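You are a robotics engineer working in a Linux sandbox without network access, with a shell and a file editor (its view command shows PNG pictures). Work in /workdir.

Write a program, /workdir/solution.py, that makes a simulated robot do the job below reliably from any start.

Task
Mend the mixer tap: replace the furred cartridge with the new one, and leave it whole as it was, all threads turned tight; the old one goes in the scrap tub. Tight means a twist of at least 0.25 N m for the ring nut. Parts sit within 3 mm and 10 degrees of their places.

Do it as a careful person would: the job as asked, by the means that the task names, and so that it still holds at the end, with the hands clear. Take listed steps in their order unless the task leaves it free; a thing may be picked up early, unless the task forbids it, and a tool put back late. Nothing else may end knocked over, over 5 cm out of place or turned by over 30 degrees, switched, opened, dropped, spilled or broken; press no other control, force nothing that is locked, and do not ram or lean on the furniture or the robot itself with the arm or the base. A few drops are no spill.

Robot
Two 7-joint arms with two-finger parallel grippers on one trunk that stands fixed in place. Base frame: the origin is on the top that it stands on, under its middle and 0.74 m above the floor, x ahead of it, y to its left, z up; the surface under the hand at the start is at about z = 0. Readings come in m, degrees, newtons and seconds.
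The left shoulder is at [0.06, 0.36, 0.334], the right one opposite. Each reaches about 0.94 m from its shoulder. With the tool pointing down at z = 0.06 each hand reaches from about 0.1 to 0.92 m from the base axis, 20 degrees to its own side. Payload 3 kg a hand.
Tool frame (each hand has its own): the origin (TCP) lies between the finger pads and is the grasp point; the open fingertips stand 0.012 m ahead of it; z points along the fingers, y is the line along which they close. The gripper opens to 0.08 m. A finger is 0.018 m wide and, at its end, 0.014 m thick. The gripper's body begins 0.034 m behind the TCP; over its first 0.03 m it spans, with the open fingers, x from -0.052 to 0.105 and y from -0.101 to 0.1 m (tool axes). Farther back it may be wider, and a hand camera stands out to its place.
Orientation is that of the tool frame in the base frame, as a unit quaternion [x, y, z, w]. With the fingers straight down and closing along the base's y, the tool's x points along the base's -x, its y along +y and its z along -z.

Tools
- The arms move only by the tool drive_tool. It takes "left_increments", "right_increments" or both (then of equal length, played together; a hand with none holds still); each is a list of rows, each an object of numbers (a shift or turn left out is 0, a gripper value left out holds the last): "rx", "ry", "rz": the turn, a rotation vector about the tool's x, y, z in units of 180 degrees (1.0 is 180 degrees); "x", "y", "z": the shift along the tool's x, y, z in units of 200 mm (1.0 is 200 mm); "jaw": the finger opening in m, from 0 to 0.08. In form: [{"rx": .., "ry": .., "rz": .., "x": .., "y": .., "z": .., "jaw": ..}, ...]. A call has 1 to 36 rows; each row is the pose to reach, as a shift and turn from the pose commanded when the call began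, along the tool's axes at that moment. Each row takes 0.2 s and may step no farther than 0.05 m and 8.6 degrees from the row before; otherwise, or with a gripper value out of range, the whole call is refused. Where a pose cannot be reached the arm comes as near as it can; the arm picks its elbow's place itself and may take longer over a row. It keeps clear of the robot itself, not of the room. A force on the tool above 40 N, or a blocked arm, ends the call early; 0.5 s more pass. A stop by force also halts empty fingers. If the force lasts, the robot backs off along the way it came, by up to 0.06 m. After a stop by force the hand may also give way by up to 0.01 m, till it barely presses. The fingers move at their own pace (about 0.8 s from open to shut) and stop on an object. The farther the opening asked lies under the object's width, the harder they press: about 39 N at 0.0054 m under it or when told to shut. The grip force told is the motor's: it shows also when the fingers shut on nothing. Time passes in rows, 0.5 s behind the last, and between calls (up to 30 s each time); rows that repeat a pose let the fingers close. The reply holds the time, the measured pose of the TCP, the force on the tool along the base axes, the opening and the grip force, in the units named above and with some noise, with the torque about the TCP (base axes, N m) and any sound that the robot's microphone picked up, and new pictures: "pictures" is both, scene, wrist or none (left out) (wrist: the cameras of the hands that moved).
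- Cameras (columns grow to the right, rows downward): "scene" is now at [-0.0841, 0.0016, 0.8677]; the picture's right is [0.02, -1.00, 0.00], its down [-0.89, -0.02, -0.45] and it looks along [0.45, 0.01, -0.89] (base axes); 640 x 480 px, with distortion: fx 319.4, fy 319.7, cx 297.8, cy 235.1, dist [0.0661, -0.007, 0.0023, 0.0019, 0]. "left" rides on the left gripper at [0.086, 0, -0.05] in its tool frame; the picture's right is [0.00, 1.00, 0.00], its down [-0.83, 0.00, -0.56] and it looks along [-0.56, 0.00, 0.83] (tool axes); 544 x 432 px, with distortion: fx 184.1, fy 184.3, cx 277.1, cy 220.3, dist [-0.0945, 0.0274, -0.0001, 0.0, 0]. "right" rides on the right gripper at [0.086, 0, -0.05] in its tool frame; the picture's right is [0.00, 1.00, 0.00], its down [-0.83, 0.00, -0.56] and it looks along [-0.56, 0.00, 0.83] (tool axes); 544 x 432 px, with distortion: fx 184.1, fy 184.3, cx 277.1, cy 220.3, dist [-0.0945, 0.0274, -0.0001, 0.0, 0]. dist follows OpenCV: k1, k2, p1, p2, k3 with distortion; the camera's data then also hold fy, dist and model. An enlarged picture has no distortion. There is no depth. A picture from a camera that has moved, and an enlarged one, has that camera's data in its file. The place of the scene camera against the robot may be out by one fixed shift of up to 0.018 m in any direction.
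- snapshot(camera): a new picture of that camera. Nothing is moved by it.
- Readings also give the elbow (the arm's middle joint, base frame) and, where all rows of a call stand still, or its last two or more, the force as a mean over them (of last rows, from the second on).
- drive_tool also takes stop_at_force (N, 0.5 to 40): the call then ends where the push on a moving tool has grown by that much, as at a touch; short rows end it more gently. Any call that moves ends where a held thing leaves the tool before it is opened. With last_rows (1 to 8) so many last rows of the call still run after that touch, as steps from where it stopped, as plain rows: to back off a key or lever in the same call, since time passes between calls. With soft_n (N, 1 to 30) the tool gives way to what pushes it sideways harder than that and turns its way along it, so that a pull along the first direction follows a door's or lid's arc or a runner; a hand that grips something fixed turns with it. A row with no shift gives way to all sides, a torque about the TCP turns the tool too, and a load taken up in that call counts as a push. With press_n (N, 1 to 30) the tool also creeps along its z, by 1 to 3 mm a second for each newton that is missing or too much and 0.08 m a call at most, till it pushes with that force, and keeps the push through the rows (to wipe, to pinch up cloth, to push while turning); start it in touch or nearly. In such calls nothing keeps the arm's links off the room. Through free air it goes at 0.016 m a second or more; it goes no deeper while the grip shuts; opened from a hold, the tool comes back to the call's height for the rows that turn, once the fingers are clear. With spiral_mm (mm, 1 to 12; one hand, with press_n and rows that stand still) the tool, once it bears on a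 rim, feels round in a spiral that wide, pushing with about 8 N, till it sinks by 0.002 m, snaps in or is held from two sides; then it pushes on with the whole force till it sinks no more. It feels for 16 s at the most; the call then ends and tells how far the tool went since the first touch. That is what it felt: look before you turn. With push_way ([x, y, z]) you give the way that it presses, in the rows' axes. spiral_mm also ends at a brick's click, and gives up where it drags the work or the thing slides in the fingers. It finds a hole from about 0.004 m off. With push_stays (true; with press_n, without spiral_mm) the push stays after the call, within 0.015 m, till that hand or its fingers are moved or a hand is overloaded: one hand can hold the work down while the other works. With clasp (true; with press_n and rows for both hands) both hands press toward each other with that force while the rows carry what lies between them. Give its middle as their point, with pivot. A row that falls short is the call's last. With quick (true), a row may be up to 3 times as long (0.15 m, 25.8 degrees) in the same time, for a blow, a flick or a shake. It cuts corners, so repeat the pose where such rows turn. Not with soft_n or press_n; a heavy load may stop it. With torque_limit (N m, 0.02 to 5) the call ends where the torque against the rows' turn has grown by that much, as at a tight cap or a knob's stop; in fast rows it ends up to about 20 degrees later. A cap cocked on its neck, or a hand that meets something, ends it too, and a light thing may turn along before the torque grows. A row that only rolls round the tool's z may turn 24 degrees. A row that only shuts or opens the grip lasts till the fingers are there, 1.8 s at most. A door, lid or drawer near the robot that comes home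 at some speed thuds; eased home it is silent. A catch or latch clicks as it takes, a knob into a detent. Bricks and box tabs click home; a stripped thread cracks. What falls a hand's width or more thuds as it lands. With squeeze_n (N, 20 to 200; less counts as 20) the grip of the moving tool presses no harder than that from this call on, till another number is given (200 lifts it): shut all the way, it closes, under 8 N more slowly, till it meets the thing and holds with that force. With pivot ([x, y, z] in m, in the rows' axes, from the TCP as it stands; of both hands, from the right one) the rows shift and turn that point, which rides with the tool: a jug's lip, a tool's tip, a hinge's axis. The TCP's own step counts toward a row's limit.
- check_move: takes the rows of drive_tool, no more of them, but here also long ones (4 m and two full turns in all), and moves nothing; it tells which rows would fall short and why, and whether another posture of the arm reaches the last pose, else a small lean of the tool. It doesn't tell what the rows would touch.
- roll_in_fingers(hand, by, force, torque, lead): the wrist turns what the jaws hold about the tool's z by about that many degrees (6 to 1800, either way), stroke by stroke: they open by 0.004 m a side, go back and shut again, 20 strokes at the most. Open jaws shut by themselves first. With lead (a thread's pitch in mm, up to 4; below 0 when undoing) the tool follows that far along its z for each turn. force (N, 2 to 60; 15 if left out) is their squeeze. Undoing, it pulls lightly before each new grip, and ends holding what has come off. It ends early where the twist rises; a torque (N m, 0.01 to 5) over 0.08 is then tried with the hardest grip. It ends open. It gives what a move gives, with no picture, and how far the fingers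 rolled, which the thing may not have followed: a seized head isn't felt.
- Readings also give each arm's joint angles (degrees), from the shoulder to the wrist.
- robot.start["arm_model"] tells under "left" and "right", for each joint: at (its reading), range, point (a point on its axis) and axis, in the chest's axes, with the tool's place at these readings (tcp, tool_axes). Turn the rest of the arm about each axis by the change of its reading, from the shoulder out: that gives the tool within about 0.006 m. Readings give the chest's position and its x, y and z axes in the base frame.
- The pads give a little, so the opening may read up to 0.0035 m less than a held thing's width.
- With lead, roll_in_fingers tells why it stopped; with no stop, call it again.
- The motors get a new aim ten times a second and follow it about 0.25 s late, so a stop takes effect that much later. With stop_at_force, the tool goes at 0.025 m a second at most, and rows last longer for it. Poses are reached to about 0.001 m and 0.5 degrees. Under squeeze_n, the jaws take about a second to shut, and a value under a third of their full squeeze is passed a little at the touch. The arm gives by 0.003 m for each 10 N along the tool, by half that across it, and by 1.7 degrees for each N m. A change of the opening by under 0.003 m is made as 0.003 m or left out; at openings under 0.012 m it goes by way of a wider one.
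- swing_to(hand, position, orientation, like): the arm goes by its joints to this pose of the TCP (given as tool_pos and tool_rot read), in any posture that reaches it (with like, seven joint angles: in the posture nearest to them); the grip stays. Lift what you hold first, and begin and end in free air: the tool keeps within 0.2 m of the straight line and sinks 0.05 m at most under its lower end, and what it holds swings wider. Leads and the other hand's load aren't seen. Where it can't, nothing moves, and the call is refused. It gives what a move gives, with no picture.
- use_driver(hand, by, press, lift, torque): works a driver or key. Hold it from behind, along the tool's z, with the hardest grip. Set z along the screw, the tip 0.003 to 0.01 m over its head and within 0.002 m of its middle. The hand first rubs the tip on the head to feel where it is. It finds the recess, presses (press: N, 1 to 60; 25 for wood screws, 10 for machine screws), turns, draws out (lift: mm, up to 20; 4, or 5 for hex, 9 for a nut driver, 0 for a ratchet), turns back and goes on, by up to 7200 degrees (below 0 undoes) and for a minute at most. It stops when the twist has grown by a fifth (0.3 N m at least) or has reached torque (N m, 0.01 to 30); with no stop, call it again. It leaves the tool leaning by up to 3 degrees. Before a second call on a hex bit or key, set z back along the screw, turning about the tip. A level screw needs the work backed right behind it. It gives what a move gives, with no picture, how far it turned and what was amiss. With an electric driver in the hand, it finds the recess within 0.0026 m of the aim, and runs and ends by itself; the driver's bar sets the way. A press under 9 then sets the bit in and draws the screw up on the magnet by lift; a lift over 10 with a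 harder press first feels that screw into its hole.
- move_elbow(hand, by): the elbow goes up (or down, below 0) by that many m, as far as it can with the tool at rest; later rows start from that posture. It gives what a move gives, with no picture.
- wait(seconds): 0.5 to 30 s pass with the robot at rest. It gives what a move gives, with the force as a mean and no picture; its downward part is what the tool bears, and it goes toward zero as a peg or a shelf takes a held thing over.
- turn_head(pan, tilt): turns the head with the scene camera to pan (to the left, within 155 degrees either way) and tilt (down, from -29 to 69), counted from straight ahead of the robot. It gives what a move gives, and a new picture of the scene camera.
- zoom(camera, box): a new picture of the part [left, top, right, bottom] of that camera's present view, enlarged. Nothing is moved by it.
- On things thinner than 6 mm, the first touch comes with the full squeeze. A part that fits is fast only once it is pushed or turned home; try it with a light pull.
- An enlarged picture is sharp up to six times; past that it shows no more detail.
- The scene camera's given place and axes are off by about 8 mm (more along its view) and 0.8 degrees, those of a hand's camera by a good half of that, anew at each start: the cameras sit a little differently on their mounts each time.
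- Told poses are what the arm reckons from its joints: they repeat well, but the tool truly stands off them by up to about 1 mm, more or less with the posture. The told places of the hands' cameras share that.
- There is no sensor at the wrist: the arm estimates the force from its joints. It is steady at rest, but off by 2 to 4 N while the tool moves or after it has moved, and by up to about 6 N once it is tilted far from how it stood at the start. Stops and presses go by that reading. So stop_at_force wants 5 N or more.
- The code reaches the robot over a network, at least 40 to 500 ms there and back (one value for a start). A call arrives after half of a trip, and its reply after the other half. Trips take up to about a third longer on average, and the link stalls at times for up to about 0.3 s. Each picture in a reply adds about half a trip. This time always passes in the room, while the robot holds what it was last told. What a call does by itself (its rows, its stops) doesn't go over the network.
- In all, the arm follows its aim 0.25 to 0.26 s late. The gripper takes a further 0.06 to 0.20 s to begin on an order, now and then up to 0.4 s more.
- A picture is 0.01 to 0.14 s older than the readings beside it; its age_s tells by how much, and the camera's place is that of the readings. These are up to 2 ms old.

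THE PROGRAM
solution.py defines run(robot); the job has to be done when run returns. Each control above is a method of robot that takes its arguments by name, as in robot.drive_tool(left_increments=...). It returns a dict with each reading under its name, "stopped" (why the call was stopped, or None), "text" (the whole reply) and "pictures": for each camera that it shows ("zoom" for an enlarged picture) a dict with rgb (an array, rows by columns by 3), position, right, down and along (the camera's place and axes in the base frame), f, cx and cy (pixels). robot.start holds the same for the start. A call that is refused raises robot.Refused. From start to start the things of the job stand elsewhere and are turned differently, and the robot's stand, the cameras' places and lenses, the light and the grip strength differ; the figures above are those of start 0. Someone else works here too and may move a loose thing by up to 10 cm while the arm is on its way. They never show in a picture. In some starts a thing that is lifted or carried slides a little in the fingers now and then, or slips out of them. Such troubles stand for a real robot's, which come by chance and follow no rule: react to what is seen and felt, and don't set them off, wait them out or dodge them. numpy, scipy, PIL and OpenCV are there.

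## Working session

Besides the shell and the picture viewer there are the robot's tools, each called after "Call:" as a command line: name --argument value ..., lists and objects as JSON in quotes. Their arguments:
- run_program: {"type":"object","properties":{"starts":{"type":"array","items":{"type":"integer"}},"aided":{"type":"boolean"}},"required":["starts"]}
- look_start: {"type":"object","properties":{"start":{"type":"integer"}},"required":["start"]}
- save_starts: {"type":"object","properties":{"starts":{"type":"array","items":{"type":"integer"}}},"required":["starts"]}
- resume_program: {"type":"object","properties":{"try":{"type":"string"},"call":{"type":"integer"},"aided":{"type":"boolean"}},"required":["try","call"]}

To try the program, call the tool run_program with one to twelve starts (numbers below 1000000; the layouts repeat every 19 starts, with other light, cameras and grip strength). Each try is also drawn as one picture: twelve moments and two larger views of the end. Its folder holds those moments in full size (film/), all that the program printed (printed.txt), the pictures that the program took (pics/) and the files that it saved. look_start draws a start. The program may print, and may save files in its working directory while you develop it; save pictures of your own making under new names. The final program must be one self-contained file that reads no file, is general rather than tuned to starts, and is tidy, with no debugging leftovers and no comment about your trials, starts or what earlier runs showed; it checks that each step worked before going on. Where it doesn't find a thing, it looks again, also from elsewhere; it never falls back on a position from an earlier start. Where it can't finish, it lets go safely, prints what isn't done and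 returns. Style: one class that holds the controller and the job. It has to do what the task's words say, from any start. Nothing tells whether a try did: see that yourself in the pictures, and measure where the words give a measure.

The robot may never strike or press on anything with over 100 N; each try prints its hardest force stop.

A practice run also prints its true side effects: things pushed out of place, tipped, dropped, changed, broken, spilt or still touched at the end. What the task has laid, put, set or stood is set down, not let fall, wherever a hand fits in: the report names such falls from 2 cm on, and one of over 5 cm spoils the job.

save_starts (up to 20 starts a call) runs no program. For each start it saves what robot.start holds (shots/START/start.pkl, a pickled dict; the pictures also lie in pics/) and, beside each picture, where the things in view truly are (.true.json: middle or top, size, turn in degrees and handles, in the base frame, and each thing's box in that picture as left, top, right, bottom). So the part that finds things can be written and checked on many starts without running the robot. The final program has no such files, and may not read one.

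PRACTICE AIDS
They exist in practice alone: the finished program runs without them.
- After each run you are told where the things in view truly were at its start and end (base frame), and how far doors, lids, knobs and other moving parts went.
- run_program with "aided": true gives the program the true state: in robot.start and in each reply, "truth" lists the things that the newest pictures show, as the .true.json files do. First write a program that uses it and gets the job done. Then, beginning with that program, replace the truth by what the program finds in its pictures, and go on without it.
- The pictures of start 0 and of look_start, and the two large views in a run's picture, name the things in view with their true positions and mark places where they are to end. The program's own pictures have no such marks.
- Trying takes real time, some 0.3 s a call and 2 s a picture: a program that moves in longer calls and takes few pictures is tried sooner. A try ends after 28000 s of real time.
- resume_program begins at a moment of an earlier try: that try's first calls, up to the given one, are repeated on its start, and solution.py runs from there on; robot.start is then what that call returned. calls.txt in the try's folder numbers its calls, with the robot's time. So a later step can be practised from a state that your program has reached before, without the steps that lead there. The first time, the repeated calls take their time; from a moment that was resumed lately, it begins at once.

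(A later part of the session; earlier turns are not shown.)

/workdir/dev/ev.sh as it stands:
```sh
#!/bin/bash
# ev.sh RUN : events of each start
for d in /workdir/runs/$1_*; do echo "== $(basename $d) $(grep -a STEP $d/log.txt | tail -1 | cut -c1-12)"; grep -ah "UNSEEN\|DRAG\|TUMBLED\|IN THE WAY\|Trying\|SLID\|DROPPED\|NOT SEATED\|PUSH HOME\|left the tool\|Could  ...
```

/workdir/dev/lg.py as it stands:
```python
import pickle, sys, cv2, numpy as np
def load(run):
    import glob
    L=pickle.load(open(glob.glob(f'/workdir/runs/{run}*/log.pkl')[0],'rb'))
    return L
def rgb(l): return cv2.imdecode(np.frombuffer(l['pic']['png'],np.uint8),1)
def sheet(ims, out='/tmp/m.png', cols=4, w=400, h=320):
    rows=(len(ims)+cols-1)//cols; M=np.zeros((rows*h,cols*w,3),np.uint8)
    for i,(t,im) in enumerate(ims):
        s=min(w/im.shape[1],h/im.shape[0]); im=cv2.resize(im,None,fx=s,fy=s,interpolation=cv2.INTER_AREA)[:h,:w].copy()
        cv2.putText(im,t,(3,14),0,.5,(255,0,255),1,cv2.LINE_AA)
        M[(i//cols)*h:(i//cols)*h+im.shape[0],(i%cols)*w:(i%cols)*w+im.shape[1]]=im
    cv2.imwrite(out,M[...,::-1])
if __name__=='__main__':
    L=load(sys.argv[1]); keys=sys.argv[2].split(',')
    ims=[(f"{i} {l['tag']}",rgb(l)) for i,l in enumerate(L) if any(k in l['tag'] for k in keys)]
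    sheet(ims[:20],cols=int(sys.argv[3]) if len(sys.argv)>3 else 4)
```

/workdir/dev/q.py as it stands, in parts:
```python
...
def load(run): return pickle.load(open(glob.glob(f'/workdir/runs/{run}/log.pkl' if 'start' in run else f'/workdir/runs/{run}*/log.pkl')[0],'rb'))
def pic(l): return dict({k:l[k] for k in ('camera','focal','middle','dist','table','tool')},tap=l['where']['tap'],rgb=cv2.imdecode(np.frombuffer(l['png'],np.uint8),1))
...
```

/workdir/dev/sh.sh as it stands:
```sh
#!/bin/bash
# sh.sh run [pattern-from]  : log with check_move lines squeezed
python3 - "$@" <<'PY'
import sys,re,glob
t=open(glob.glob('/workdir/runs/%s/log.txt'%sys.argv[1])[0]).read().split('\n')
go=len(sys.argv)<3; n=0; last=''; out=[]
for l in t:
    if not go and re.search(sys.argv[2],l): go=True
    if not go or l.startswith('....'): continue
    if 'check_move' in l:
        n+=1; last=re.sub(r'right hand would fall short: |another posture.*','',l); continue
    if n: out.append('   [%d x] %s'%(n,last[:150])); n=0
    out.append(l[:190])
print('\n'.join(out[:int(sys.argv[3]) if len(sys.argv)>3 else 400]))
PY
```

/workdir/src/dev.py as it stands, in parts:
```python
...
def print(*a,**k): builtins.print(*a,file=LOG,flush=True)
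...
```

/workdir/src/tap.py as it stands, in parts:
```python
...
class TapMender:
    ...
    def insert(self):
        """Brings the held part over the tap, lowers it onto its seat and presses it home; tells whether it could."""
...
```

```bash
cd /workdir; cp src/tap_v2.py solution.py; dev/ev.sh 041 170
```

```text
== 041_start210  965.1 #664 
 121.5 #101   DROPPED ('adapter', 'set_down') [ 0.394  -0.2967  0.0689 25.6951 -0.0993]
Trying again: the adapter slipped out of the fingers.
 144.4 #123   DRAG adapter 11 [(np.float64(-0.072), array([ 0.4164, -0.1365,  0.0269,  0.    , -0.    ]), array([-0.015,  0.026,  0.   ]), np.float64(0.0)), (np.float64(-
 194.2 #154   SHIFTED tub ((0.308, -0.241, 0.02), 26.0) ((0.307, -0.241, 0.02), 26.0)
 208.6 #164   SLID 3.6 [-4.6  0.1 -0.5] [ 0.  3. -0.]
 252.4 #205   SLID 1.9 [-3.9 -0.6  8.4] [-0.  14.7  0. ]
 278.5 #224   POSTURE True drive_tool [-47.0, -20.7, 100.7, 133.2, 28.6, 46.8, 33.9] ['pick']
 299.5 #240   POSTURE False drive_tool [-59.0, 11.9, 41.6, 162.6, -44.0, 11.3, 25.5] ['park', 'set_down']
 316.0 #250   POSTURE True move_elbow [-53.0, -14.5, 107.5, 134.9, 20.1, 42.4, 40.4] ['pick']
 335.2 #263   POSTURE False drive_tool [-38.0, 16.7, 30.3, 148.5, -27.2, 18.9, -43.1] ['park', 'set_down']
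 349.9 #272   POSTURE True drive_tool [-52.1, -15.0, 106.4, 134.3, 21.4, 43.7, 38.7] ['pick']
 526.0 #373   POSTURE False drive_tool [-54.6, -34.1, 99.5, 123.9, 46.6, 71.7, 19.3] ['pick']
 527.6 #374   POSTURE True move_elbow [-78.2, -11.5, 128.0, 126.5, 24.0, 59.0, 34.7] ['pick']
 610.2 #436   POSTURE False drive_tool [-95.9, 25.1, 79.3, 154.8, -52.5, 31.7, -72.2] ['pick', 'inspect']
 636.3 #457   POSTURE True drive_tool [-49.7, -18.9, 103.8, 133.8, 26.2, 44.7, -9.5] ['insert']
 828.0 #551   POSTURE False drive_tool [-86.8, 30.0, 88.5, 128.5, -36.6, 56.7, 25.8] ['pick', 'inspect']
 859.6 #577   POSTURE True move_elbow [-77.1, -4.7, 131.5, 134.6, 4.8, 42.7, 50.7] ['insert']
 892.0 #598   POSTURE False drive_tool [-93.1, 10.9, 92.6, 163.3, -31.8, 20.3, -54.4] ['pick', 'inspect']
 893.2 #599   POSTURE True move_elbow [-102.7, 5.1, 106.2, 164.5, -15.3, 17.7, -65.8] ['pick', 'inspect']
Trying again: the ring is no longer where it was.
 946.5 #648   POSTURE False drive_tool [-44.0, -34.2, 96.5, 132.3, 44.4, 52.9, 23.3] ['insert']
 947.9 #649   POSTURE True move_elbow [-55.5, -12.4, 109.8, 134.8, 17.3, 42.3, 41.8] ['insert']
 978.0 #673   POSTURE False drive_tool [-87.2, 15.7, 52.0, 162.7, -59.1, 14.0, -0.8] ['pick']
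 993.5 #687   DROPPED ('adapter', 'insert') [ 0.3607 -0.2253  0.0683 11.9965 -0.1704]
Trying again: the adapter slipped out of the fingers.
1016.5 #707   DRAG adapter 3 [(np.float64(-0.028), array([  0.3331,  -0.2819,   0.0511, -60.    ,  15.    ]), array([0.015, 0.026, 0.   ]), np.float64(0.0)), (np.float64(
1048.5 #728   DRAG adapter 0 []
Trying again: the fingers cannot get at the adapter.
1054.8 #733   DRAG adapter 0 []
Trying again: the fingers cannot get at the adapter.
1059.9 #738   DRAG adapter 0 []
Trying again: the fingers cannot get at the adapter.
1065.0 #743   DRAG adapter 0 []
Trying again: the fingers cannot get at the adapter.
1070.0 #748   DRAG adapter 0 []
Trying again: the fingers cannot get at the adapter.
1075.2 #753   DRAG adapter 0 []
Trying again: the fingers cannot get at the adapter.
1080.2 #758   DRAG adapter 0 []
Trying again: the fingers cannot get at the adapter.
Could not fit the adapter: the fingers cannot get at the adapter. Not done: fit the adapter, fit the handle, leave the old cartridge in the tub, draw the hand clear.
== 041_start211   90.3 #77 S
 116.4 #100   DROPPED ('adapter', 'set_down') [ 0.295  -0.08    0.0608  0.1146 -0.    ]
Trying again: the adapter slipped out of the fingers.
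 631.7 #582       drive_tool stopped in row 4 : the held thing left the tool; the commanded pose is now the measured one z 0.0437 F [-2.6, -0.6, 3.3] w 0.0
Trying again: the adapter slipped out of the fingers.
 673.5 #618   SLID 0.9 [ 0.6  0.1 -0.7] [-0.  -4.1 -0. ]
Could not take off the adapter: the adapter slipped out of the fingers. Not done: take off the adapter, take off the ring, take off the dome, take off the nut, scrap the 
== 041_start213  548.0 #342 
 224.3 #158   POSTURE True drive_tool [-55.1, -17.3, 116.8, 140.7, 28.0, 34.5, 38.8] ['pick']
 232.8 #164   POSTURE False drive_tool [-17.7, -8.9, 77.1, 139.9, 12.8, 42.8, 49.4] ['pick']
 424.6 #258   POSTURE True drive_tool [-51.5, -16.1, 112.9, 140.7, 25.7, 35.7, 40.5] ['pick']
 434.0 #265   POSTURE False drive_tool [-23.5, -9.4, 83.1, 140.1, 13.9, 42.0, 48.5] ['pick']
 586.4 #368   SHIFTED tub ((0.318, -0.135, 0.02), -79.0) ((0.318, -0.142, 0.02), -79.0)
 588.3 #369   DROPPED ('nut', 'insert') [ 0.3291 -0.03    0.2006 15.3226  0.0129]
Trying again: the nut slipped out of the fingers.
Trying again: the arm was stopped on its way: out of reach.
Trying again: the arm was stopped on its way: out of reach.
Trying again: the arm was stopped on its way: out of reach.
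Trying again: the arm was stopped on its way: out of reach.
Trying again: the arm was stopped on its way: out of reach.
Trying again: the arm was stopped on its way: out of reach.
 784.4 #518   POSTURE True drive_tool [60.9, -10.0, -107.6, 158.1, -26.9, 21.3, 18.8] ['pick', 'inspect']
 807.9 #592   POSTURE False drive_tool [25.6, -17.0, -70.3, 165.4, -42.2, 40.6, -5.0] ['pick']
 832.3 #612   SLID 4.6 [-11.5  -0.1   7.4] [ -0.  -28.6   0. ]
 878.4 #644   POSTURE True drive_tool [148.6, 42.4, -91.2, 136.7, 52.4, 58.1, 7.2] ['insert']
Trying again: the nut does not go onto its seat.
 911.4 #659   POSTURE False drive_tool [37.0, 24.2, -43.9, 144.7, 44.7, 23.5, -61.7] ['set_down']
Could not fit the nut: the nut does not go onto its seat. Not done: fit the nut, fit the dome, fit the ring, fit the adapter, fit the handle, leave the old cartridge in t
== 041_start215 1328.6 #913 
 382.3 #247   SHIFTED tub ((0.409, -0.103, 0.02), -74.0) ((0.407, -0.101, 0.02), -74.0)
 384.4 #248   DROPPED ('old cartridge', 'set_down') [ 0.4106 -0.1068  0.11   35.8373 -0.2292]
Trying again: the old cartridge slipped out of the fingers.
 488.9 #321   SHIFTED leaflet ((0.638, 0.114, 0.133), -91.0) ((0.639, 0.114, 0.133), -91.0)
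 490.8 #322   DROPPED ('nut', 'insert') [  0.4255  -0.0125   0.1635 -24.2003   0.1029]
Trying again: the nut slipped out of the fingers.
 514.9 #343   DRAG nut 4 [(np.float64(-0.043), array([ 0.5126, -0.0643,  0.0265,  0.    , -0.    ]), array([-0.03 ,  0.052,  0.   ]), np.float64(0.08)), (np.float64(-0.03
 629.2 #421   SLID 0.5 [ 0.  -0.5 -0. ] [ 0. -0. -0.]
 745.6 #513   SLID 1.3 [-0.2 -0.6  1.3] [-0.   2.3 -0. ]
 751.3 #520   SLID 0.8 [-0.   0.7  0.1] [0.  0.5 0. ]
 864.9 #612   SLID 1.5 [-0.4  0.2  1.9] [0.  3.8 0. ]
== 041_start217 1049.5 #622 
 387.7 #220   DROPPED ('nut', 'set_down') [  0.4769  -0.1437   0.0841 102.2643   0.1435]
Trying again: the nut slipped out of the fingers.
 435.3 #254   SLID 0.5 [-0.8 -0.   0. ] [ 0.  -1.1  2.4]
 551.2 #331   DROPPED ('nut', 'insert') [ 0.4014  0.0083  0.1751  0.2065 -0.1149]
Trying again: the nut slipped out of the fingers.
 846.9 #489   SLID 1.9 [0.1 0.  2. ] [0.  0.3 0. ]
== 041_start218 1372.7 #773 
 535.5 #308   DROPPED ('new cartridge', 'insert') [0.3599 0.0147 0.2052 0.7513 0.0972]
Trying again: the new cartridge slipped out of the fingers.
 573.0 #328   DRAG new cartridge 625 [(np.float64(-0.075), array([  0.3581,  -0.0677,   0.0708, 150.    ,  -0.    ]), array([0.052, 0.03 , 0.   ]), np.float64(0.0)), (np.
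 616.4 #345   IN THE WAY handle of new cartridge
 658.7 #366   SLID 0.7 [-0.   0.1  0.4] [ 0.  -0.1 -0.7]
 674.4 #373   POSTURE True drive_tool [121.2, 49.8, -85.4, 137.4, 62.4, 59.2, 8.7] ['pick', 'inspect']
 691.1 #383   POSTURE False drive_tool [67.4, 5.9, -14.1, 156.9, 65.3, 5.3, -77.9] ['pick']
 714.1 #398   POSTURE True drive_tool [128.4, 30.7, -54.2, 153.9, -61.7, 51.8, -17.4] ['park', 'set_down']
 715.9 #399   POSTURE False move_elbow [99.2, 20.0, -27.7, 152.6, -71.9, 65.4, -12.0] ['park', 'set_down']
 718.3 #402   SLID 1.7 [0.2 0.5 0.8] [-6.8  1.   2. ]
 740.1 #419   SLID 4.4 [0.1 0.3 0.3] [19.4  0.2 -6.2]
 748.4 #426   GRASP UNSEEN
Trying again: the nut is no longer where it was.
1122.1 #614   DROPPED ('dome', 'insert') [ 0.4873 -0.1643  0.09   29.7296 -0.0401]
Trying again: the dome slipped out of the fingers.
== 041_start220 1075.1 #716 
  95.7 #79   DROPPED ('handle', 'set_down') [ 0.3828 -0.0806  0.1085  0.4711 -0.    ]
Trying again: the handle slipped out of the fingers.
 376.5 #244   DROPPED ('nut', 'set_down') [  0.3878  -0.0188   0.096  125.408    0.0626]
Trying again: the nut slipped out of the fingers.
Trying again: the arm was stopped on its way: out of reach.
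== 041_start221 1136.2 #834 
 115.1 #103   DROPPED ('adapter', 'set_down') [ 0.3274 -0.0219  0.1242  0.0555  0.1555]
Trying again: the adapter slipped out of the fingers.
 229.4 #211   SLID 1.4 [-6.7 -0.8  9.6] [-0.  10.2  0. ]
 347.6 #305   DROPPED ('dome', 'set_down') [ 0.3848 -0.05    0.1167 28.2892 -0.1079]
Trying again: the dome slipped out of the fingers.
 372.6 #328   IN THE WAY new cartridge of dome
 457.3 #384   SLID 0.7 [ 0.4  0.1 -0.9] [ 0.  -1.5 -0. ]
Trying again: the dome is no longer where it was.
```

```bash
cd /workdir; dev/sh.sh 041_start211 DROPPED 110 | cut -c1-200
```

```text
 116.4 #100   DROPPED ('adapter', 'set_down') [ 0.295  -0.08    0.0608  0.1146 -0.    ]
Trying again: the adapter slipped out of the fingers.
 123.7 #107   sift adapter [[0.385, -0.01], [0.165, -0.165], [0.325, 0.19], [0.265, -0.175]] [0.75] -> [([0.381, -0.014, 0.016], 180)]
 133.6 #115   inspect adapter [ 0.381  -0.0136  0.    ] [0.89 0.75] q 0.82 at [ 0.3813 -0.0141  0.016 ] yaw 60.1 tilt 180.0 | err [-0.7 -0.1  0. ] yaw 92 tilt 180
 133.6 #115   LOSE adapter ['pick']
 137.1 #119   inspect adapter [ 0.3813 -0.0141  0.    ] [] q 0.88 at [ 0.3813 -0.0139  0.016 ] yaw 58.7 tilt 180.0 | err [-0.7  0.1  0. ] yaw 91 tilt 180
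 137.1 #119   options adapter 6 [[674.0, 0.0, 0.0, 0.023], [674.703, 0.0, 0.0, 0.039], [679.689, 0.0, 15.0, 0.039]]
 137.1 #120   grasp adapter [0.     0.     0.0229] [ 0.3813 -0.0139  0.056  58.7316 -0.    ]
 141.6 #123   look adapter q 0.87 at [ 0.3814 -0.014   0.016 ] yaw 58.1 tilt 180.0 | err [-0.6 -0.   0. ] yaw 90 tilt 180
 146.6 #127   hold adapter q 0.69 seen-grasp [-1.4  0.3  1. ] pitch 178.4  err [ 0.3 -0.   0. ] yaw 90 tilt 180
 153.6 #134   hold adapter q 0.83 seen-grasp [-2.6  0.1  1.6] pitch 179.1  err [-0.  -0.2 -0.2] yaw 90 tilt 180
 158.8 #136       drive_tool stopped in row 9 : force z 0.0139 F [-2.0, 0.9, 3.0] w 0.0152
 158.8 #136   descend True over 0.2 side [-0.1  0. ] [ 0.415  -0.155   0.0137  0.     -0.1446]
 161.7 #138   LOSE adapter ['park']
 168.0 #146   inspect adapter [ 0.4152 -0.155   0.    ] [0.92 0.9 ] q 0.90 at [ 0.415  -0.1552  0.016 ] yaw -0.1 tilt 180.0 | err [ 0.  -0.2  0. ] yaw 90 tilt 180
 170.0 #147   LOSE adapter ['pick']
 172.8 #151   inspect adapter [ 0.415  -0.1552  0.    ] [] q 0.92 at [ 0.4151 -0.1554  0.016 ] yaw -0.6 tilt 180.0 | err [ 0.1 -0.4  0. ] yaw 89 tilt 180
 172.8 #151   options adapter 36 [[608.0, 90.0, 0.0, 0.039], [608.0, -180.0, 0.0, 0.039], [608.0, 0.0, 0.0, 0.039]]
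 172.8 #152   grasp adapter [90.      0.      0.0389] [ 0.4151 -0.1554  0.056  89.3962 -0.    ]
 177.7 #155   look adapter q 0.88 at [ 0.4149 -0.1555  0.0167] yaw 0.2 tilt 180.0 | err [-0.1 -0.5  0.7] yaw 90 tilt 180
 183.7 #160   hold adapter q 0.72 seen-grasp [-1.7 -0.1  1. ] pitch 179.9  err [-0.1 -0.5  0.7] yaw 90 tilt 180
 191.6 #167   hold adapter q 0.85 seen-grasp [-3.   0.1  1.9] pitch 179.5  err [-0.7 -0.1  0.7] yaw 90 tilt 180
 196.7 #169       drive_tool stopped in row 9 : force z 0.0135 F [-1.3, 0.1, 2.4] w 0.0149
 196.7 #169   descend True over 0.6 side [ 0.6 -0.1] [ 0.505  -0.11    0.0129  0.     -0.1621]
 199.5 #171   LOSE adapter ['park']
 207.2 #179   inspect adapter [ 0.5053 -0.1101  0.    ] [0.91 0.84] q 0.84 at [ 0.5055 -0.1101  0.016 ] yaw 90.6 tilt 180.0
 209.2 #180   LOSE adapter ['pick']
 212.0 #184   inspect adapter [ 0.5055 -0.1101  0.    ] [] q 0.90 at [ 0.5058 -0.1099  0.016 ] yaw 89.5 tilt 180.0
 212.0 #184   options adapter 26 [[608.0, -90.0, 0.0, 0.039], [608.0, 0.0, 0.0, 0.039], [608.0, 90.0, 0.0, 0.039]]
 212.0 #185   grasp adapter [-90.       0.       0.0389] [ 0.5058 -0.1099  0.056  -0.4926 -0.    ]
 216.8 #188   look adapter q 0.87 at [ 0.5058 -0.1099  0.0157] yaw 89.1 tilt 180.0
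 224.8 #195   hold adapter q 0.78 seen-grasp [-0.7  0.2  0.3] pitch 179.6  err [-0.2  0.5 -0.3] yaw -90 tilt 180
 231.2 #202   hold adapter q 0.81 seen-grasp [-1.5  0.2  0.8] pitch 179.0  err [ 0.   0.7 -0.7] yaw -90 tilt 180
 236.3 #204       drive_tool stopped in row 9 : force z 0.0134 F [-1.3, 0.3, 2.0] w 0.0149
 236.3 #204   descend True over -0.2 side [-0.2 -0.4] [ 0.415  -0.155   0.0136  0.     -0.1138]
 239.1 #206   LOSE adapter ['park']
 245.3 #214   inspect adapter [ 0.4147 -0.1554  0.    ] [0.91 0.75] q 0.75 at [ 0.4146 -0.1554  0.016 ] yaw 88.2 tilt 180.0 | err [-0.4 -0.4  0. ] yaw -92 tilt 180
 247.4 #215   LOSE adapter ['pick']
 249.9 #219   inspect adapter [ 0.4146 -0.1554  0.    ] [] q 0.91 at [ 0.4144 -0.1557  0.016 ] yaw 91.0 tilt 180.0 | err [-0.6 -0.7  0. ] yaw -89 tilt 180
 249.9 #219   options adapter 34 [[608.0, -90.0, 0.0, 0.039], [608.0, 0.0, 0.0, 0.039], [608.0, 90.0, 0.0, 0.039]]
 249.9 #220   grasp adapter [-90.       0.       0.0389] [ 0.4144 -0.1557  0.056   1.0436 -0.    ]
 253.3 #223   look adapter q 0.86 at [ 0.4142 -0.1555  0.0162] yaw 90.2 tilt 180.0 | err [-0.8 -0.5  0.2] yaw -90 tilt 180
 261.3 #230   hold adapter q 0.84 seen-grasp [-2.9  0.1  1.4] pitch 179.3  err [-0.8  0.1  0.2] yaw -90 tilt 180
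 267.2 #237   hold adapter q 0.83 seen-grasp [-1.9  0.1  1. ] pitch 179.4  err [-0.4 -0.  -0. ] yaw -90 tilt 180
 272.3 #239       drive_tool stopped in row 9 : force z 0.0129 F [-1.7, -0.3, 3.0] w 0.0149
 272.3 #239   descend True over 0.1 side [0.6 0.5] [ 0.445  -0.125   0.0128  0.     -0.    ]
 275.1 #241   LOSE adapter ['park']
 281.4 #249   inspect adapter [ 0.4451 -0.1245  0.    ] [0.92 0.9 ] q 0.90 at [ 0.4454 -0.1244  0.016 ] yaw 0.1 tilt 180.0 | err [-0.6 -0.4  0. ] yaw -180 tilt 180
 283.5 #250   LOSE adapter ['pick']
 286.0 #254   inspect adapter [ 0.4454 -0.1244  0.    ] [] q 0.91 at [ 0.4456 -0.1247  0.016 ] yaw -0.4 tilt 180.0 | err [-0.4 -0.7  0. ] yaw 180 tilt 180
 286.0 #254   options adapter 32 [[608.0, 90.0, 0.0, 0.039], [608.0, -180.0, 0.0, 0.039], [608.0, 0.0, 0.0, 0.039]]
 286.0 #255   grasp adapter [90.      0.      0.0389] [ 0.4456 -0.1247  0.056  89.647  -0.    ]
 290.9 #258   look adapter q 0.90 at [ 0.4454 -0.1248  0.0164] yaw 0.2 tilt 180.0 | err [-0.6 -0.8  0.4] yaw -180 tilt 180
 295.9 #262   hold adapter q 0.74 seen-grasp [-2.   0.2  1.1] pitch 179.8  err [-0.2 -0.8  0.4] yaw -180 tilt 180
 304.0 #269   hold adapter q 0.83 seen-grasp [-2.   0.1  1.2] pitch 179.6  err [-0.3  0.3  0.6] yaw -180 tilt 180
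 308.9 #271       drive_tool stopped in row 9 : force z 0.0131 F [-1.7, -0.1, 3.6] w 0.0152
 308.9 #271   descend True over 0.3 side [ 0.4 -0.1] [ 0.49   -0.11    0.0128  0.     -0.0804]
 311.9 #273   LOSE adapter ['park']
 318.0 #281   inspect adapter [ 0.4903 -0.1101  0.    ] [0.9 0.9] q 0.90 at [ 0.4907 -0.1101  0.016 ] yaw 89.8 tilt 180.0
 320.0 #282   LOSE adapter ['pick']
 322.9 #286   inspect adapter [ 0.4907 -0.1101  0.    ] [] q 0.91 at [ 0.4908 -0.1104  0.016 ] yaw 90.7 tilt 180.0
 322.9 #286   options adapter 26 [[608.0, -90.0, 0.0, 0.039], [608.0, 0.0, 0.0, 0.039], [608.0, 90.0, 0.0, 0.039]]
 322.9 #287   grasp adapter [-90.       0.       0.0389] [ 0.4908 -0.1104  0.056   0.7246 -0.    ]
 326.2 #290   look adapter q 0.86 at [ 0.4907 -0.1101  0.0163] yaw 89.8 tilt 180.0
 337.4 #300   hold adapter q 0.85 seen-grasp [-1.6  0.2  0.9] pitch 179.8  err [-0.3  0.3  0.3] yaw -0 tilt 180
 343.4 #307   hold adapter q 0.86 seen-grasp [-4.3  0.1  2.4] pitch 179.5  err [-0.6  0.6  0.6] yaw -0 tilt 180
 348.5 #309       drive_tool stopped in row 9 : force z 0.0133 F [-1.5, -0.2, 2.9] w 0.0152
 348.5 #309   descend True over 0.3 side [0.  0.4] [ 0.415  -0.14    0.013   0.      0.1146]
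 351.4 #311   LOSE adapter ['park']
 357.6 #319   inspect adapter [ 0.4151 -0.1396  0.    ] [0.92 0.83] q 0.83 at [ 0.4155 -0.1398  0.016 ] yaw 0.2 tilt 180.0
 359.8 #320   LOSE adapter ['pick']
 362.5 #324   inspect adapter [ 0.4155 -0.1398  0.    ] [] q 0.91 at [ 0.4155 -0.1402  0.016 ] yaw -0.3 tilt 180.0
 362.5 #324   options adapter 34 [[608.0, 0.0, 0.0, 0.039], [608.0, -180.0, 0.0, 0.039], [608.0, 90.0, 0.0, 0.039]]
 362.5 #325   grasp adapter [0.     0.     0.0389] [ 0.4155 -0.1402  0.056  -0.3191 -0.    ]
 365.9 #328   look adapter q 0.79 at [ 0.4155 -0.1397  0.0162] yaw 0.2 tilt 180.0
 371.8 #333   hold adapter q 0.81 seen-grasp [-1.1  0.1  0.7] pitch 179.9  err [0.5 0.4 0.2] yaw -90 tilt 180
 377.8 #340   hold adapter q 0.83 seen-grasp [-3.7  0.1  2. ] pitch 179.0  err [ 0.2 -0.   0.3] yaw -90 tilt 180
 382.9 #342       drive_tool stopped in row 9 : force z 0.0129 F [-1.2, 0.2, 2.7] w 0.0152
 382.9 #342   descend True over 0.4 side [0.  0.3] [ 0.46   -0.125   0.0125  0.      0.3443]
 385.8 #344   LOSE adapter ['park']
 392.1 #352   inspect adapter [ 0.4598 -0.1247  0.    ] [0.89 0.88] q 0.88 at [ 0.4596 -0.1246  0.016 ] yaw 89.5 tilt 180.0 | err [-0.4  0.4  0. ] yaw -0 tilt 180
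 394.2 #353   LOSE adapter ['pick']
 397.0 #357   inspect adapter [ 0.4596 -0.1246  0.    ] [] q 0.91 at [ 0.4597 -0.1252  0.016 ] yaw 88.9 tilt 180.0 | err [-0.3 -0.2  0. ] yaw -1 tilt 180
 397.0 #357   options adapter 32 [[608.0, 0.0, 0.0, 0.039], [608.0, -90.0, 0.0, 0.039], [608.0, 90.0, 0.0, 0.039]]
 397.0 #358   grasp adapter [0.     0.     0.0389] [ 0.4597 -0.1252  0.056  88.8726 -0.    ]
 401.9 #361   look adapter q 0.86 at [ 0.4596 -0.1252  0.0165] yaw 90.4 tilt 180.0 | err [-0.4 -0.2  0.5] yaw 0 tilt 180
 411.0 #369   hold adapter q 0.70 seen-grasp [-0.7 -0.1  0.5] pitch 179.0  err [-0.6 -0.2  0.5] yaw -1 tilt 180
 418.9 #376   hold adapter q 0.82 seen-grasp [-4.   0.2  2.5] pitch 179.6  err [-0.5  0.1  0.3] yaw 0 tilt 180
 423.9 #378       drive_tool stopped in row 9 : force z 0.0137 F [-1.0, 0.3, 2.8] w 0.0149
 423.9 #378   descend True over 0.6 side [0.5 0. ] [ 0.415  -0.14    0.0131  0.     -0.3242]
 426.9 #380   LOSE adapter ['park']
 433.1 #388   inspect adapter [ 0.4157 -0.14    0.    ] [0.92 0.86] q 0.92 at [ 0.4161 -0.14    0.016 ] yaw 90.1 tilt 180.0
 435.1 #389   LOSE adapter ['pick']
 437.9 #393   inspect adapter [ 0.4161 -0.14    0.    ] [] q 0.91 at [ 0.4164 -0.1403  0.016 ] yaw 90.0 tilt 180.0
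 437.9 #393   options adapter 34 [[608.0, -90.0, 0.0, 0.039], [608.0, 0.0, 0.0, 0.039], [608.0, 90.0, 0.0, 0.039]]
 437.9 #394   grasp adapter [-90.       0.       0.0389] [ 0.4164 -0.1403  0.056  -0.0376 -0.    ]
 441.2 #397   look adapter q 0.86 at [ 0.4163 -0.1401  0.0156] yaw 89.7 tilt 180.0
 447.1 #402   hold adapter q 0.83 seen-grasp [-1.3  0.1  0.4] pitch 179.7  err [ 0.3 -0.1 -0.4] yaw 90 tilt 180
 453.1 #409   hold adapter q 0.85 seen-grasp [-2.5  0.2  1.1] pitch 179.1  err [-0.1  0.3  0. ] yaw 90 tilt 180
 458.1 #411   descend True over -0.1 side [0.8 0.7] [ 0.46   -0.125   0.0128  0.     -0.1146]
 461.7 #413   LOSE adapter ['park']
 467.8 #421   inspect adapter [ 0.4605 -0.1243  0.    ] [0.93 0.87] q 0.87 at [ 0.4604 -0.1246  0.016 ] yaw 88.7 tilt 180.0
 469.8 #422   LOSE adapter ['pick']
 472.3 #426   inspect adapter [ 0.4604 -0.1246  0.    ] [] q 0.91 at [ 0.4605 -0.1247  0.016 ] yaw 90.8 tilt 180.0
 472.3 #426   options adapter 32 [[608.0, -90.0, 0.0, 0.039], [608.0, 90.0, 0.0, 0.039], [608.0, 0.0, 0.0, 0.039]]
 472.3 #427   grasp adapter [-90.       0.       0.0389] [ 0.4605 -0.1247  0.056   0.8393 -0.    ]
 475.7 #430   look adapter q 0.89 at [ 0.4605 -0.1246  0.0161] yaw 90.9 tilt 180.0
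 481.7 #435   hold adapter q 0.84 seen-grasp [-2.9  0.2  1.3] pitch 179.6  err [-0.6  0.5  0.1] yaw 90 tilt 180
 487.4 #442   hold adapter q 0.82 seen-grasp [-2.6  0.2  1.4] pitch 178.7  err [-0.4 -0.1  0.4] yaw 90 tilt 180
 492.5 #444       drive_tool stopped in row 9 : force z 0.0129 F [-1.0, 0.2, 2.9] w 0.0149
```

```bash
cd /workdir; dev/sh.sh 041_start213 "STEP put_on nut" 90 | cut -c1-260
```

```text
 548.0 #342 STEP put_on nut
 548.0 #342   LOSE nut ['pick']
 556.5 #346   inspect nut [ 0.4618 -0.4542  0.    ] [] q 0.98 at [ 0.4623 -0.4541  0.    ] yaw 0.5 tilt 0.0 | err [ 0.3 -0.1  0.3] yaw 40 tilt 0
 556.5 #346   options nut 101 [[32.25, 15.0, 0.0, 0.072], [47.25, -60.0, 0.0, 0.073], [52.25, -75.0, 0.0, 0.072]]
 556.5 #347   grasp nut [15.      0.      0.0724] [ 0.4623 -0.4541  0.055  15.5136 -0.    ]
 561.5 #350   look nut q 0.93 at [ 0.4622 -0.4541 -0.0002] yaw 0.5 tilt 0.0 | err [ 0.2 -0.1  0.1] yaw 40 tilt 0
 574.8 #360   hold nut q 0.83 seen-grasp [ 0.7  0.1 -0.3] pitch 0.0  err [ 0.2 -0.3  0.1] yaw 40 tilt 0
 586.4 #368   SHIFTED tub ((0.318, -0.135, 0.02), -79.0) ((0.318, -0.142, 0.02), -79.0)
 586.4 #368       drive_tool heard: thud z 0.2004 F [1.4, 0.5, 0.6] w 0.08
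 588.3 #369   DROPPED ('nut', 'insert') [ 0.3291 -0.03    0.2006 15.3226  0.0129]
Trying again: the nut slipped out of the fingers.
 595.7 #376   sift nut [[0.265, -0.055]] [0.68] -> [([0.272, -0.051, 0.015], 180)]
 605.3 #381   inspect nut [ 0.2725 -0.0508  0.    ] [0.85 0.85] q 0.85 at [ 0.2711 -0.0507  0.0145] yaw 0.0 tilt 180.0 | err [-0.9  0.3  0.3] yaw 132 tilt 180
 605.3 #381   LOSE nut ['pick']
 608.9 #385   inspect nut [ 0.2711 -0.0507  0.    ] [] q 0.86 at [ 0.2716 -0.0505  0.0145] yaw -0.0 tilt 180.0 | err [-0.4  0.5  0.3] yaw 132 tilt 180
 608.9 #385   options nut 3 [[683.834, 75.0, 0.0, 0.056], [833.32, 90.0, 0.0, 0.073], [873.758, 90.0, 0.0, 0.057]]
 608.9 #386   grasp nut [75.      0.      0.0564] [ 0.2716 -0.0505  0.0545 75.     -0.    ]
 617.9 #389   look nut q 0.60 at [ 0.2717 -0.0506  0.0144] yaw -0.0 tilt 180.0 | err [-0.3  0.4  0.2] yaw 132 tilt 180
 623.8 #393   hold nut q 0.10 seen-grasp [-0.9 -0.2  0. ] pitch 179.4  err [-0.1  0.3  0.2] yaw 132 tilt 180
 638.5 #403   hold nut q 0.75 seen-grasp [ 0.8  0.  -0.2] pitch 179.9  err [ 0.1 -0.  -0.2] yaw 132 tilt 180
 644.0 #405       drive_tool stopped in row 9 : force z 0.013 F [-0.7, 0.6, 1.8] w 0.0484
 644.0 #405   descend True over 0.1 side [ 0.1 -0.5] [ 0.43   -0.53    0.0129  0.     -0.0209]
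 647.4 #407   LOSE nut ['park']
 654.7 #415   inspect nut [ 0.4299 -0.5305  0.    ] [0.89 0.81] q 0.81 at [ 0.4297 -0.5304  0.0145] yaw -0.0 tilt 180.0 | err [-0.3 -0.4  0.3] yaw -153 tilt 180
 657.0 #416   LOSE nut ['pick']
 660.1 #420   inspect nut [ 0.4297 -0.5304  0.    ] [] q 0.89 at [ 0.4296 -0.5305  0.0145] yaw 0.0 tilt 180.0 | err [-0.4 -0.5  0.3] yaw -153 tilt 180
 660.1 #420   options nut 214 [[419.319, 45.0, -30.0, 0.072], [419.319, 75.0, -30.0, 0.072], [419.319, 105.0, -30.0, 0.072]]
 660.1 #421   grasp nut [ 45.     -30.       0.0724] [  0.4296  -0.5305   0.0559  45.     -30.    ]
 666.7 #424   look nut q 0.79 at [ 0.4294 -0.5305  0.0144] yaw -0.0 tilt 180.0 | err [-0.6 -0.5  0.1] yaw -153 tilt 180
 676.7 #431   hold nut q 0.80 seen-grasp [ 0.  -0.3 -0.1] pitch 149.8  err [ 0.4 -0.4  0.1] yaw -153 tilt 180
 689.3 #441   hold nut q 0.68 seen-grasp [ 1.   0.1 -0.8] pitch 149.4  err [-0.5  0.3 -0.4] yaw -174 tilt 93
 694.8 #443       drive_tool stopped in row 9 : force z 0.0249 F [0.8, 2.0, 0.3] w 0.048
 694.8 #443   descend True over 0.6 side [-0.3 -0.2] [ 0.31   -0.53    0.0243 30.     56.8026]
 698.9 #445   LOSE nut ['park']
 706.9 #453   inspect nut [ 0.3023 -0.5345  0.    ] [0.75 0.69] q 0.69 at [ 0.2816 -0.547   0.    ] yaw -0.0 tilt 0.0
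 709.1 #454   LOSE nut ['pick']
 713.7 #458   inspect nut [ 0.2816 -0.547   0.    ] [] q 0.92 at [ 0.2818 -0.5474  0.    ] yaw -0.0 tilt 0.0
 713.7 #458   options nut 114 [[7.25, 0.0, 0.0, 0.073], [12.25, -15.0, 0.0, 0.072], [12.25, 15.0, 0.0, 0.072]]
 713.7 #459   grasp nut [0.     0.     0.0726] [ 0.2818 -0.5474  0.055   0.     -0.    ]
 717.8 #461       drive_tool right hand out of reach, approached as far as the arm can: row 2 (row 2: joint 4 at its end (1 is at the shoulder); short by 0.018 m and 0.0 degrees) z 0.0725 F 
Trying again: the arm was stopped on its way: out of reach.
 720.3 #463   LOSE nut ['pick']
 723.7 #467   inspect nut [ 0.2818 -0.5474  0.    ] [] q 0.90 at [ 0.2823 -0.5472  0.    ] yaw -0.0 tilt 0.0
 723.7 #467   options nut 114 [[12.25, -15.0, 0.0, 0.072], [12.25, 15.0, 0.0, 0.072], [17.25, -30.0, 0.0, 0.073]]
 723.7 #468   grasp nut [-15.       0.       0.0724] [  0.2823  -0.5472   0.055  -15.      -0.    ]
 730.0 #472       drive_tool right hand out of reach, approached as far as the arm can: row 2 (row 2: joint 4 at its end (1 is at the shoulder); short by 0.018 m and 0.0 degrees) z 0.0726 F 
Trying again: the arm was stopped on its way: out of reach.
 732.5 #474   LOSE nut ['pick']
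 735.8 #478   inspect nut [ 0.2823 -0.5472  0.    ] [] q 0.91 at [ 0.2817 -0.5473  0.    ] yaw -0.0 tilt 0.0
 735.8 #478   options nut 114 [[12.25, 15.0, 0.0, 0.072], [17.25, -30.0, 0.0, 0.073], [17.25, 30.0, 0.0, 0.073]]
 735.8 #479   grasp nut [15.      0.      0.0724] [ 0.2817 -0.5473  0.055  15.     -0.    ]
 742.2 #483       drive_tool right hand out of reach, approached as far as the arm can: row 2 (row 2: joint 4 at its end (1 is at the shoulder); short by 0.018 m and 0.0 degrees) z 0.0727 F 
Trying again: the arm was stopped on its way: out of reach.
 744.7 #485   LOSE nut ['pick']
 747.9 #489   inspect nut [ 0.2817 -0.5473  0.    ] [] q 0.90 at [ 0.2818 -0.5472  0.    ] yaw -0.0 tilt 0.0
 747.9 #489   options nut 114 [[17.25, -30.0, 0.0, 0.073], [17.25, 30.0, 0.0, 0.073], [22.25, -45.0, 0.0, 0.072]]
 747.9 #490   grasp nut [-30.       0.       0.0726] [  0.2818  -0.5472   0.055  -30.      -0.    ]
 754.4 #494       drive_tool right hand out of reach, approached as far as the arm can: row 2 (row 2: joint 4 at its end (1 is at the shoulder); short by 0.018 m and 0.0 degrees) z 0.0725 F 
Trying again: the arm was stopped on its way: out of reach.
 756.9 #496   LOSE nut ['pick']
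 760.2 #500   inspect nut [ 0.2818 -0.5472  0.    ] [] q 0.90 at [ 0.2818 -0.547   0.    ] yaw -0.0 tilt 0.0
 760.2 #500   options nut 114 [[17.25, 30.0, 0.0, 0.073], [22.25, -45.0, 0.0, 0.072], [22.25, 45.0, 0.0, 0.072]]
 760.2 #501   grasp nut [30.      0.      0.0726] [ 0.2818 -0.547   0.055  30.     -0.    ]
 767.4 #505       drive_tool right hand out of reach, approached as far as the arm can: row 2 (row 2: joint 4 at its end (1 is at the shoulder); short by 0.016 m and 0.0 degrees) z 0.0711 F 
Trying again: the arm was stopped on its way: out of reach.
 770.0 #507   LOSE nut ['pick']
 774.0 #511   inspect nut [ 0.2818 -0.547   0.    ] [] q 0.91 at [ 0.2817 -0.5473  0.    ] yaw -0.0 tilt 0.0
 774.0 #511   options nut 114 [[22.25, -45.0, 0.0, 0.072], [22.25, 45.0, 0.0, 0.072], [27.25, -60.0, 0.0, 0.073]]
 774.0 #512   grasp nut [-45.       0.       0.0724] [  0.2817  -0.5473   0.055  -45.      -0.    ]
 779.0 #514       drive_tool right hand out of reach, approached as far as the arm can: row 2 (row 2: joint 4 at its end (1 is at the shoulder); short by 0.018 m and 0.0 degrees) z 0.0731 F 
Trying again: the arm was stopped on its way: out of reach.
 782.2 #516   LOSE nut ['pick']
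 784.4 #518   POSTURE True drive_tool [60.9, -10.0, -107.6, 158.1, -26.9, 21.3, 18.8] ['pick', 'inspect']
 785.6 #520   inspect nut [ 0.2817 -0.5473  0.    ] [] q 0.88 at [ 0.2817 -0.5472  0.    ] yaw -0.0 tilt 0.0
 785.6 #520   options nut 114 [[22.25, 45.0, 0.0, 0.072], [27.25, -60.0, 0.0, 0.073], [27.25, 60.0, 0.0, 0.073]]
   [70 x]  785.6 #590       check_move row 23, 24, 25, 26, 27, 28 (row 23: the arm would meet the robot's body; short by 0.011 m and 0.0 degrees; 
 785.6 #591   grasp nut [ 0.     15.      0.0726] [ 0.2817 -0.5472  0.055  -0.     15.    ]
 807.9 #592   POSTURE False drive_tool [25.6, -17.0, -70.3, 165.4, -42.2, 40.6, -5.0] ['pick']
 811.5 #596   look nut q 0.77 at [ 0.2815 -0.5472 -0.0005] yaw -0.0 tilt 0.0
 820.0 #602   hold nut q 0.62 seen-grasp [ 0.5  0.1 -0.6] pitch 15.2  err [-0.5 -0.3 -0.2] yaw -135 tilt 180
 832.3 #612   hold nut q 0.68 seen-grasp [-10.8   0.    7.1] pitch 43.8  err [ 0.5 -0.  -0.7] yaw -135 tilt 180
 832.3 #612   SLID 4.6 [-11.5  -0.1   7.4] [ -0.  -28.6   0. ]
 840.1 #619   hold nut q 0.66 seen-grasp [ 0.6 -0.  -0.1] pitch 43.7  err [ -0.3  -0.4 -12.9] yaw -138 tilt 151
 846.0 #621       drive_tool stopped in row 9 : force z 0.0239 F [0.6, 2.5, 3.1] w 0.048
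 846.0 #621   descend True over -2.3 side [ 0.  -0.2] [ 0.325  -0.53    0.0262  0.     43.7304]
 849.3 #624   look nut q 0.78 at [ 0.3223 -0.5305  0.    ] yaw -0.1 tilt 0.0
 851.1 #625   LOSE nut ['pick']
 855.1 #629   inspect nut [ 0.3223 -0.5305  0.    ] [] q 0.90 at [ 0.3224 -0.5309  0.    ] yaw -0.1 tilt 0.0
 855.1 #629   options nut 116 [[12.25, 15.0, 0.0, 0.072], [17.25, 30.0, 0.0, 0.073], [19.181, 0.0, 0.0, 0.073]]
 855.1 #630   grasp nut [15.      0.      0.0724] [ 0.3224 -0.5309  0.055  14.8582 -0.    ]
```

```bash
cd /workdir; grep -av "check_move" runs/041_start213/log.txt | tail -28 | cut -c1-330; grep -a "718\.\|717\.8" runs/041_start213/log.txt | cut -c1-400; grep -a -n "out of reach" runs/041_start220/log.txt | cut -c1-400; sed -n 455,463p runs/041_start213/calls.txt | cut -c1-200
```

```text
 820.0 #602   hold nut q 0.62 seen-grasp [ 0.5  0.1 -0.6] pitch 15.2  err [-0.5 -0.3 -0.2] yaw -135 tilt 180
 832.3 #612   hold nut q 0.68 seen-grasp [-10.8   0.    7.1] pitch 43.8  err [ 0.5 -0.  -0.7] yaw -135 tilt 180
 832.3 #612   SLID 4.6 [-11.5  -0.1   7.4] [ -0.  -28.6   0. ]
 840.1 #619   hold nut q 0.66 seen-grasp [ 0.6 -0.  -0.1] pitch 43.7  err [ -0.3  -0.4 -12.9] yaw -138 tilt 151
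 846.0 #621       drive_tool stopped in row 9 : force z 0.0239 F [0.6, 2.5, 3.1] w 0.048
 846.0 #621   descend True over -2.3 side [ 0.  -0.2] [ 0.325  -0.53    0.0262  0.     43.7304]
 849.3 #624   look nut q 0.78 at [ 0.3223 -0.5305  0.    ] yaw -0.1 tilt 0.0
 851.1 #625   LOSE nut ['pick']
 855.1 #629   inspect nut [ 0.3223 -0.5305  0.    ] [] q 0.90 at [ 0.3224 -0.5309  0.    ] yaw -0.1 tilt 0.0
 855.1 #629   options nut 116 [[12.25, 15.0, 0.0, 0.072], [17.25, 30.0, 0.0, 0.073], [19.181, 0.0, 0.0, 0.073]]
 855.1 #630   grasp nut [15.      0.      0.0724] [ 0.3224 -0.5309  0.055  14.8582 -0.    ]
 859.2 #633   look nut q 0.77 at [ 0.3224 -0.5308 -0.0002] yaw -0.1 tilt 0.0
 867.7 #639   hold nut q 0.66 seen-grasp [ 0.3  0.  -0.3] pitch 0.3  err [0.4 0.1 0.1] yaw -135 tilt 180
 878.4 #644   POSTURE True drive_tool [148.6, 42.4, -91.2, 136.7, 52.4, 58.1, 7.2] ['insert']
 882.2 #648   hold nut q 0.65 seen-grasp [ 0.3 -0.  -0.2] pitch 0.3  err [ 0.1 -0.1 -0.3] yaw -135 tilt 180
 889.6 #650       drive_tool stopped in row 24 : force z 0.1519 F [0.8, 0.7, -1.3] w 0.048
 890.9 #651       drive_tool stopped in row 3 : force z 0.1518 F [-0.3, 1.1, 0.4] w 0.048
 890.9 #651   descend False over 10.0 side [-0.1  0.1] [ 0.3048  0.0497  0.1418 15.4726  0.0838]
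 897.3 #652       drive_tool the right tool went since the first touch: [0.0009, -0.0009, -0.0001] | stopped in row 9 : it sank and bears again, or is held from two sides; the commanded pose is now the measured one z 0.1516 F [-0.4, 0.2, 1.9] w 0.048
 900.4 #654       drive_tool stopped in row 6 : force z 0.1519 F [0.5, 0.3, 1.1] w 0.048
 901.7 #655       drive_tool stopped in row 3 : force z 0.1519 F [1.1, 1.7, 1.4] w 0.048
 901.7 #655   descend False over 10.1 side [0.7 0.7] [ 0.3056  0.0492  0.1418 15.4726  0.0838]
Trying again: the nut does not go onto its seat.
 911.4 #659   POSTURE False drive_tool [37.0, 24.2, -43.9, 144.7, 44.7, 23.5, -61.7] ['set_down']
 915.1 #663   hold nut q 0.66 seen-grasp [ 0.4 -0.  -0.4] pitch 0.2  err [ 0.2  0.1 -0.1] yaw -134 tilt 180
 920.6 #665   descend True over -0.3 side [ 0.6 -0.4] [ 0.49   -0.47    0.015  15.4726  0.0838]
Could not fit the nut: the nut does not go onto its seat. Not done: fit the nut, fit the dome, fit the ring, fit the adapter, fit the handle, leave the old cartridge in the tub, draw the hand clear.
real 753 s cpu 55 s
 717.8 #461       drive_tool right hand out of reach, approached as far as the arm can: row 2 (row 2: joint 4 at its end (1 is at the shoulder); short by 0.018 m and 0.0 degrees) z 0.0725 F [-2.1, 2.8, -0.4] w 0.0728
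72: 454.5 #304       drive_tool right hand out of reach, approached as far as the arm can: row 1 (row 1: joint 6 at its end (1 is at the shoulder); short by 0.005 m and 0.0 degrees) z 0.0901 F [-2.9, -2.2, 0.2] w 0.0726
73:Trying again: the arm was stopped on its way: out of reach.
455 709.4 s check_move
456 711.7 s drive_tool
457 713.7 s drive_tool
458 713.9 s zoom
459 714.6 s check_move
460 716.5 s drive_tool
461 717.8 s drive_tool
462 719.1 s drive_tool
463 720.3 s drive_tool
```

```bash
cd /workdir; dev/sh.sh 041_start210 "STEP put_on adapter" 40 | cut -c1-420; python dev/q.py 041_start210 690 730
```

```text
 965.1 #664 STEP put_on adapter
 965.1 #664   LOSE adapter ['pick']
 972.7 #670   inspect adapter [ 0.366  -0.4725  0.    ] [] q 0.74 at [ 0.3664 -0.4727  0.    ] yaw 22.8 tilt 0.0 | err [ 0.4 -0.7  0. ] yaw -90 tilt 0
 972.7 #670   options adapter 20 [[8.0, 0.0, 0.0, 0.039], [38.0, -90.0, 0.0, 0.039], [38.0, 90.0, 0.0, 0.039]]
 972.7 #671   grasp adapter [0.     0.     0.0389] [ 0.3664 -0.4727  0.056  22.764  -0.    ]
 978.0 #673   POSTURE False drive_tool [-87.2, 15.7, 52.0, 162.7, -59.1, 14.0, -0.8] ['pick']
 978.0 #674   look adapter q 0.70 at [ 0.3656 -0.473   0.0006] yaw 22.8 tilt 0.0 | err [-0.4 -1.   0.6] yaw -90 tilt 0
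 982.9 #678   hold adapter q 0.70 seen-grasp [ 0.5  0.2 -0. ] pitch 1.3  err [-0.5 -0.8  0.6] yaw -90 tilt 0
 993.5 #687   DROPPED ('adapter', 'insert') [ 0.3607 -0.2253  0.0683 11.9965 -0.1704]
Trying again: the adapter slipped out of the fingers.
1003.4 #699   sift adapter [[0.33, -0.285], [0.35, -0.245], [0.25, -0.225], [0.155, 0.1]] [0.61 0.26 0.25 0.17] -> [([0.334, -0.288, 0.004], 0)]
1010.9 #703   inspect adapter [ 0.334  -0.2876  0.004 ] [0.5  0.5  0.55] q 0.64 at [ 0.3365 -0.2882  0.0303] yaw 30.8 tilt 166.3 | err [ 0.3 -0.7 10.5] yaw 180 tilt 90
1010.9 #703   LOSE adapter ['pick']
1016.5 #707   inspect adapter [ 0.3353 -0.2867  0.004 ] [0.43 0.43 0.5 ] q 0.54 at [ 0.3357 -0.2875  0.0203] yaw 31.1 tilt 6.1 | err [ 0.8 -0.7 16.3] yaw -180 tilt 90
1016.5 #707   options adapter 0 []
1016.5 #707   grasp adapter NO PLAN
1016.5 #707   DRAG adapter 3 [(np.float64(-0.028), array([  0.3331,  -0.2819,   0.0511, -60.    ,  15.    ]), array([0.015, 0.026, 0.   ]), np.float64(0.0)), (np.float64(-0.026), array([  0.
1033.9 #714   LOSE adapter ['pick']
1037.5 #716   dragged True [  0.3484  -0.2562   0.0853 -60.044   15.1839]
1040.9 #724   sift adapter [[0.33, -0.285], [0.35, -0.245], [0.49, 0.145], [0.135, -0.48]] [0.64 0.26 0.38 0.03] -> [([0.341, -0.281, 0.011], 90), ([0.495, 0.112, 0.0], 0)]
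1048.5 #728   inspect adapter [ 0.3344 -0.2854  0.004 ] [0.77 0.77] q 0.77 at [ 0.3282 -0.2898  0.0114] yaw 31.3 tilt 90.0 | err [ 0.1  0.3 -0.6] yaw -180 tilt 90
1048.5 #728   options adapter 0 []
1048.5 #728   grasp adapter NO PLAN
1048.5 #728   DRAG adapter 0 []
1048.5 #728   dragged False [  0.3938  -0.3445   0.1017 -44.7821   0.    ]
1048.5 #728   options adapter 0 []
1048.5 #728   grasp adapter NO PLAN
Trying again: the fingers cannot get at the adapter.
1052.5 #729   LOSE adapter ['pick']
1054.8 #733   inspect adapter [ 0.3351 -0.2857  0.004 ] [] q 0.78 at [ 0.3284 -0.2896  0.0114] yaw 31.0 tilt 90.0 | err [ 0.2  0.6 -0.6] yaw -180 tilt 90
1054.8 #733   options adapter 0 []
1054.8 #733   grasp adapter NO PLAN
1054.8 #733   DRAG adapter 0 []
1054.8 #733   dragged False [  0.3944  -0.3449   0.1017 -44.8777   0.    ]
1054.8 #733   options adapter 0 []
1054.8 #733   grasp adapter NO PLAN
Trying again: the fingers cannot get at the adapter.
1057.7 #734   LOSE adapter ['pick']
1059.9 #738   inspect adapter [ 0.3352 -0.2854  0.004 ] [] q 0.77 at [ 0.3283 -0.2896  0.0114] yaw 30.9 tilt 90.0 | err [ 0.2  0.5 -0.6] yaw 180 tilt 90
1059.9 #738   options adapter 0 []
13 pictures
```

```bash
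cd /workdir; cp /tmp/m.png /tmp/m210.png; python - <<'E'
import sys; sys.path.insert(0,'/workdir/dev')
from q import *
L=load('041_start213'); ims=[]
for l in L:
    if l['call'] in (412,415,450,453,458,346,343,629,452,449) and l['dist'] is None: ims.append(('#%d %s %s'%(l['call'],l['tag'],l['truth'].get('nut',{}).get('tilt')),pic(l)['rgb']))
print([(l['call'],l['tag']) for l in L if 405<l['call']<460])
sheet(ims,cols=3,w=500,h=400)
E
```

```text
[(411, 'park/inspect'), (415, 'park/inspect'), (420, 'pick/inspect'), (424, 'pick/look'), (431, 'pick/see_grasp'), (434, 'insert/watch'), (435, 'park/set_down/watch'), (441, 'park/set_down/see_grasp'), (449, 'park/inspect'), (453, 'park/inspect'), (458, 'pick/inspect')]
```

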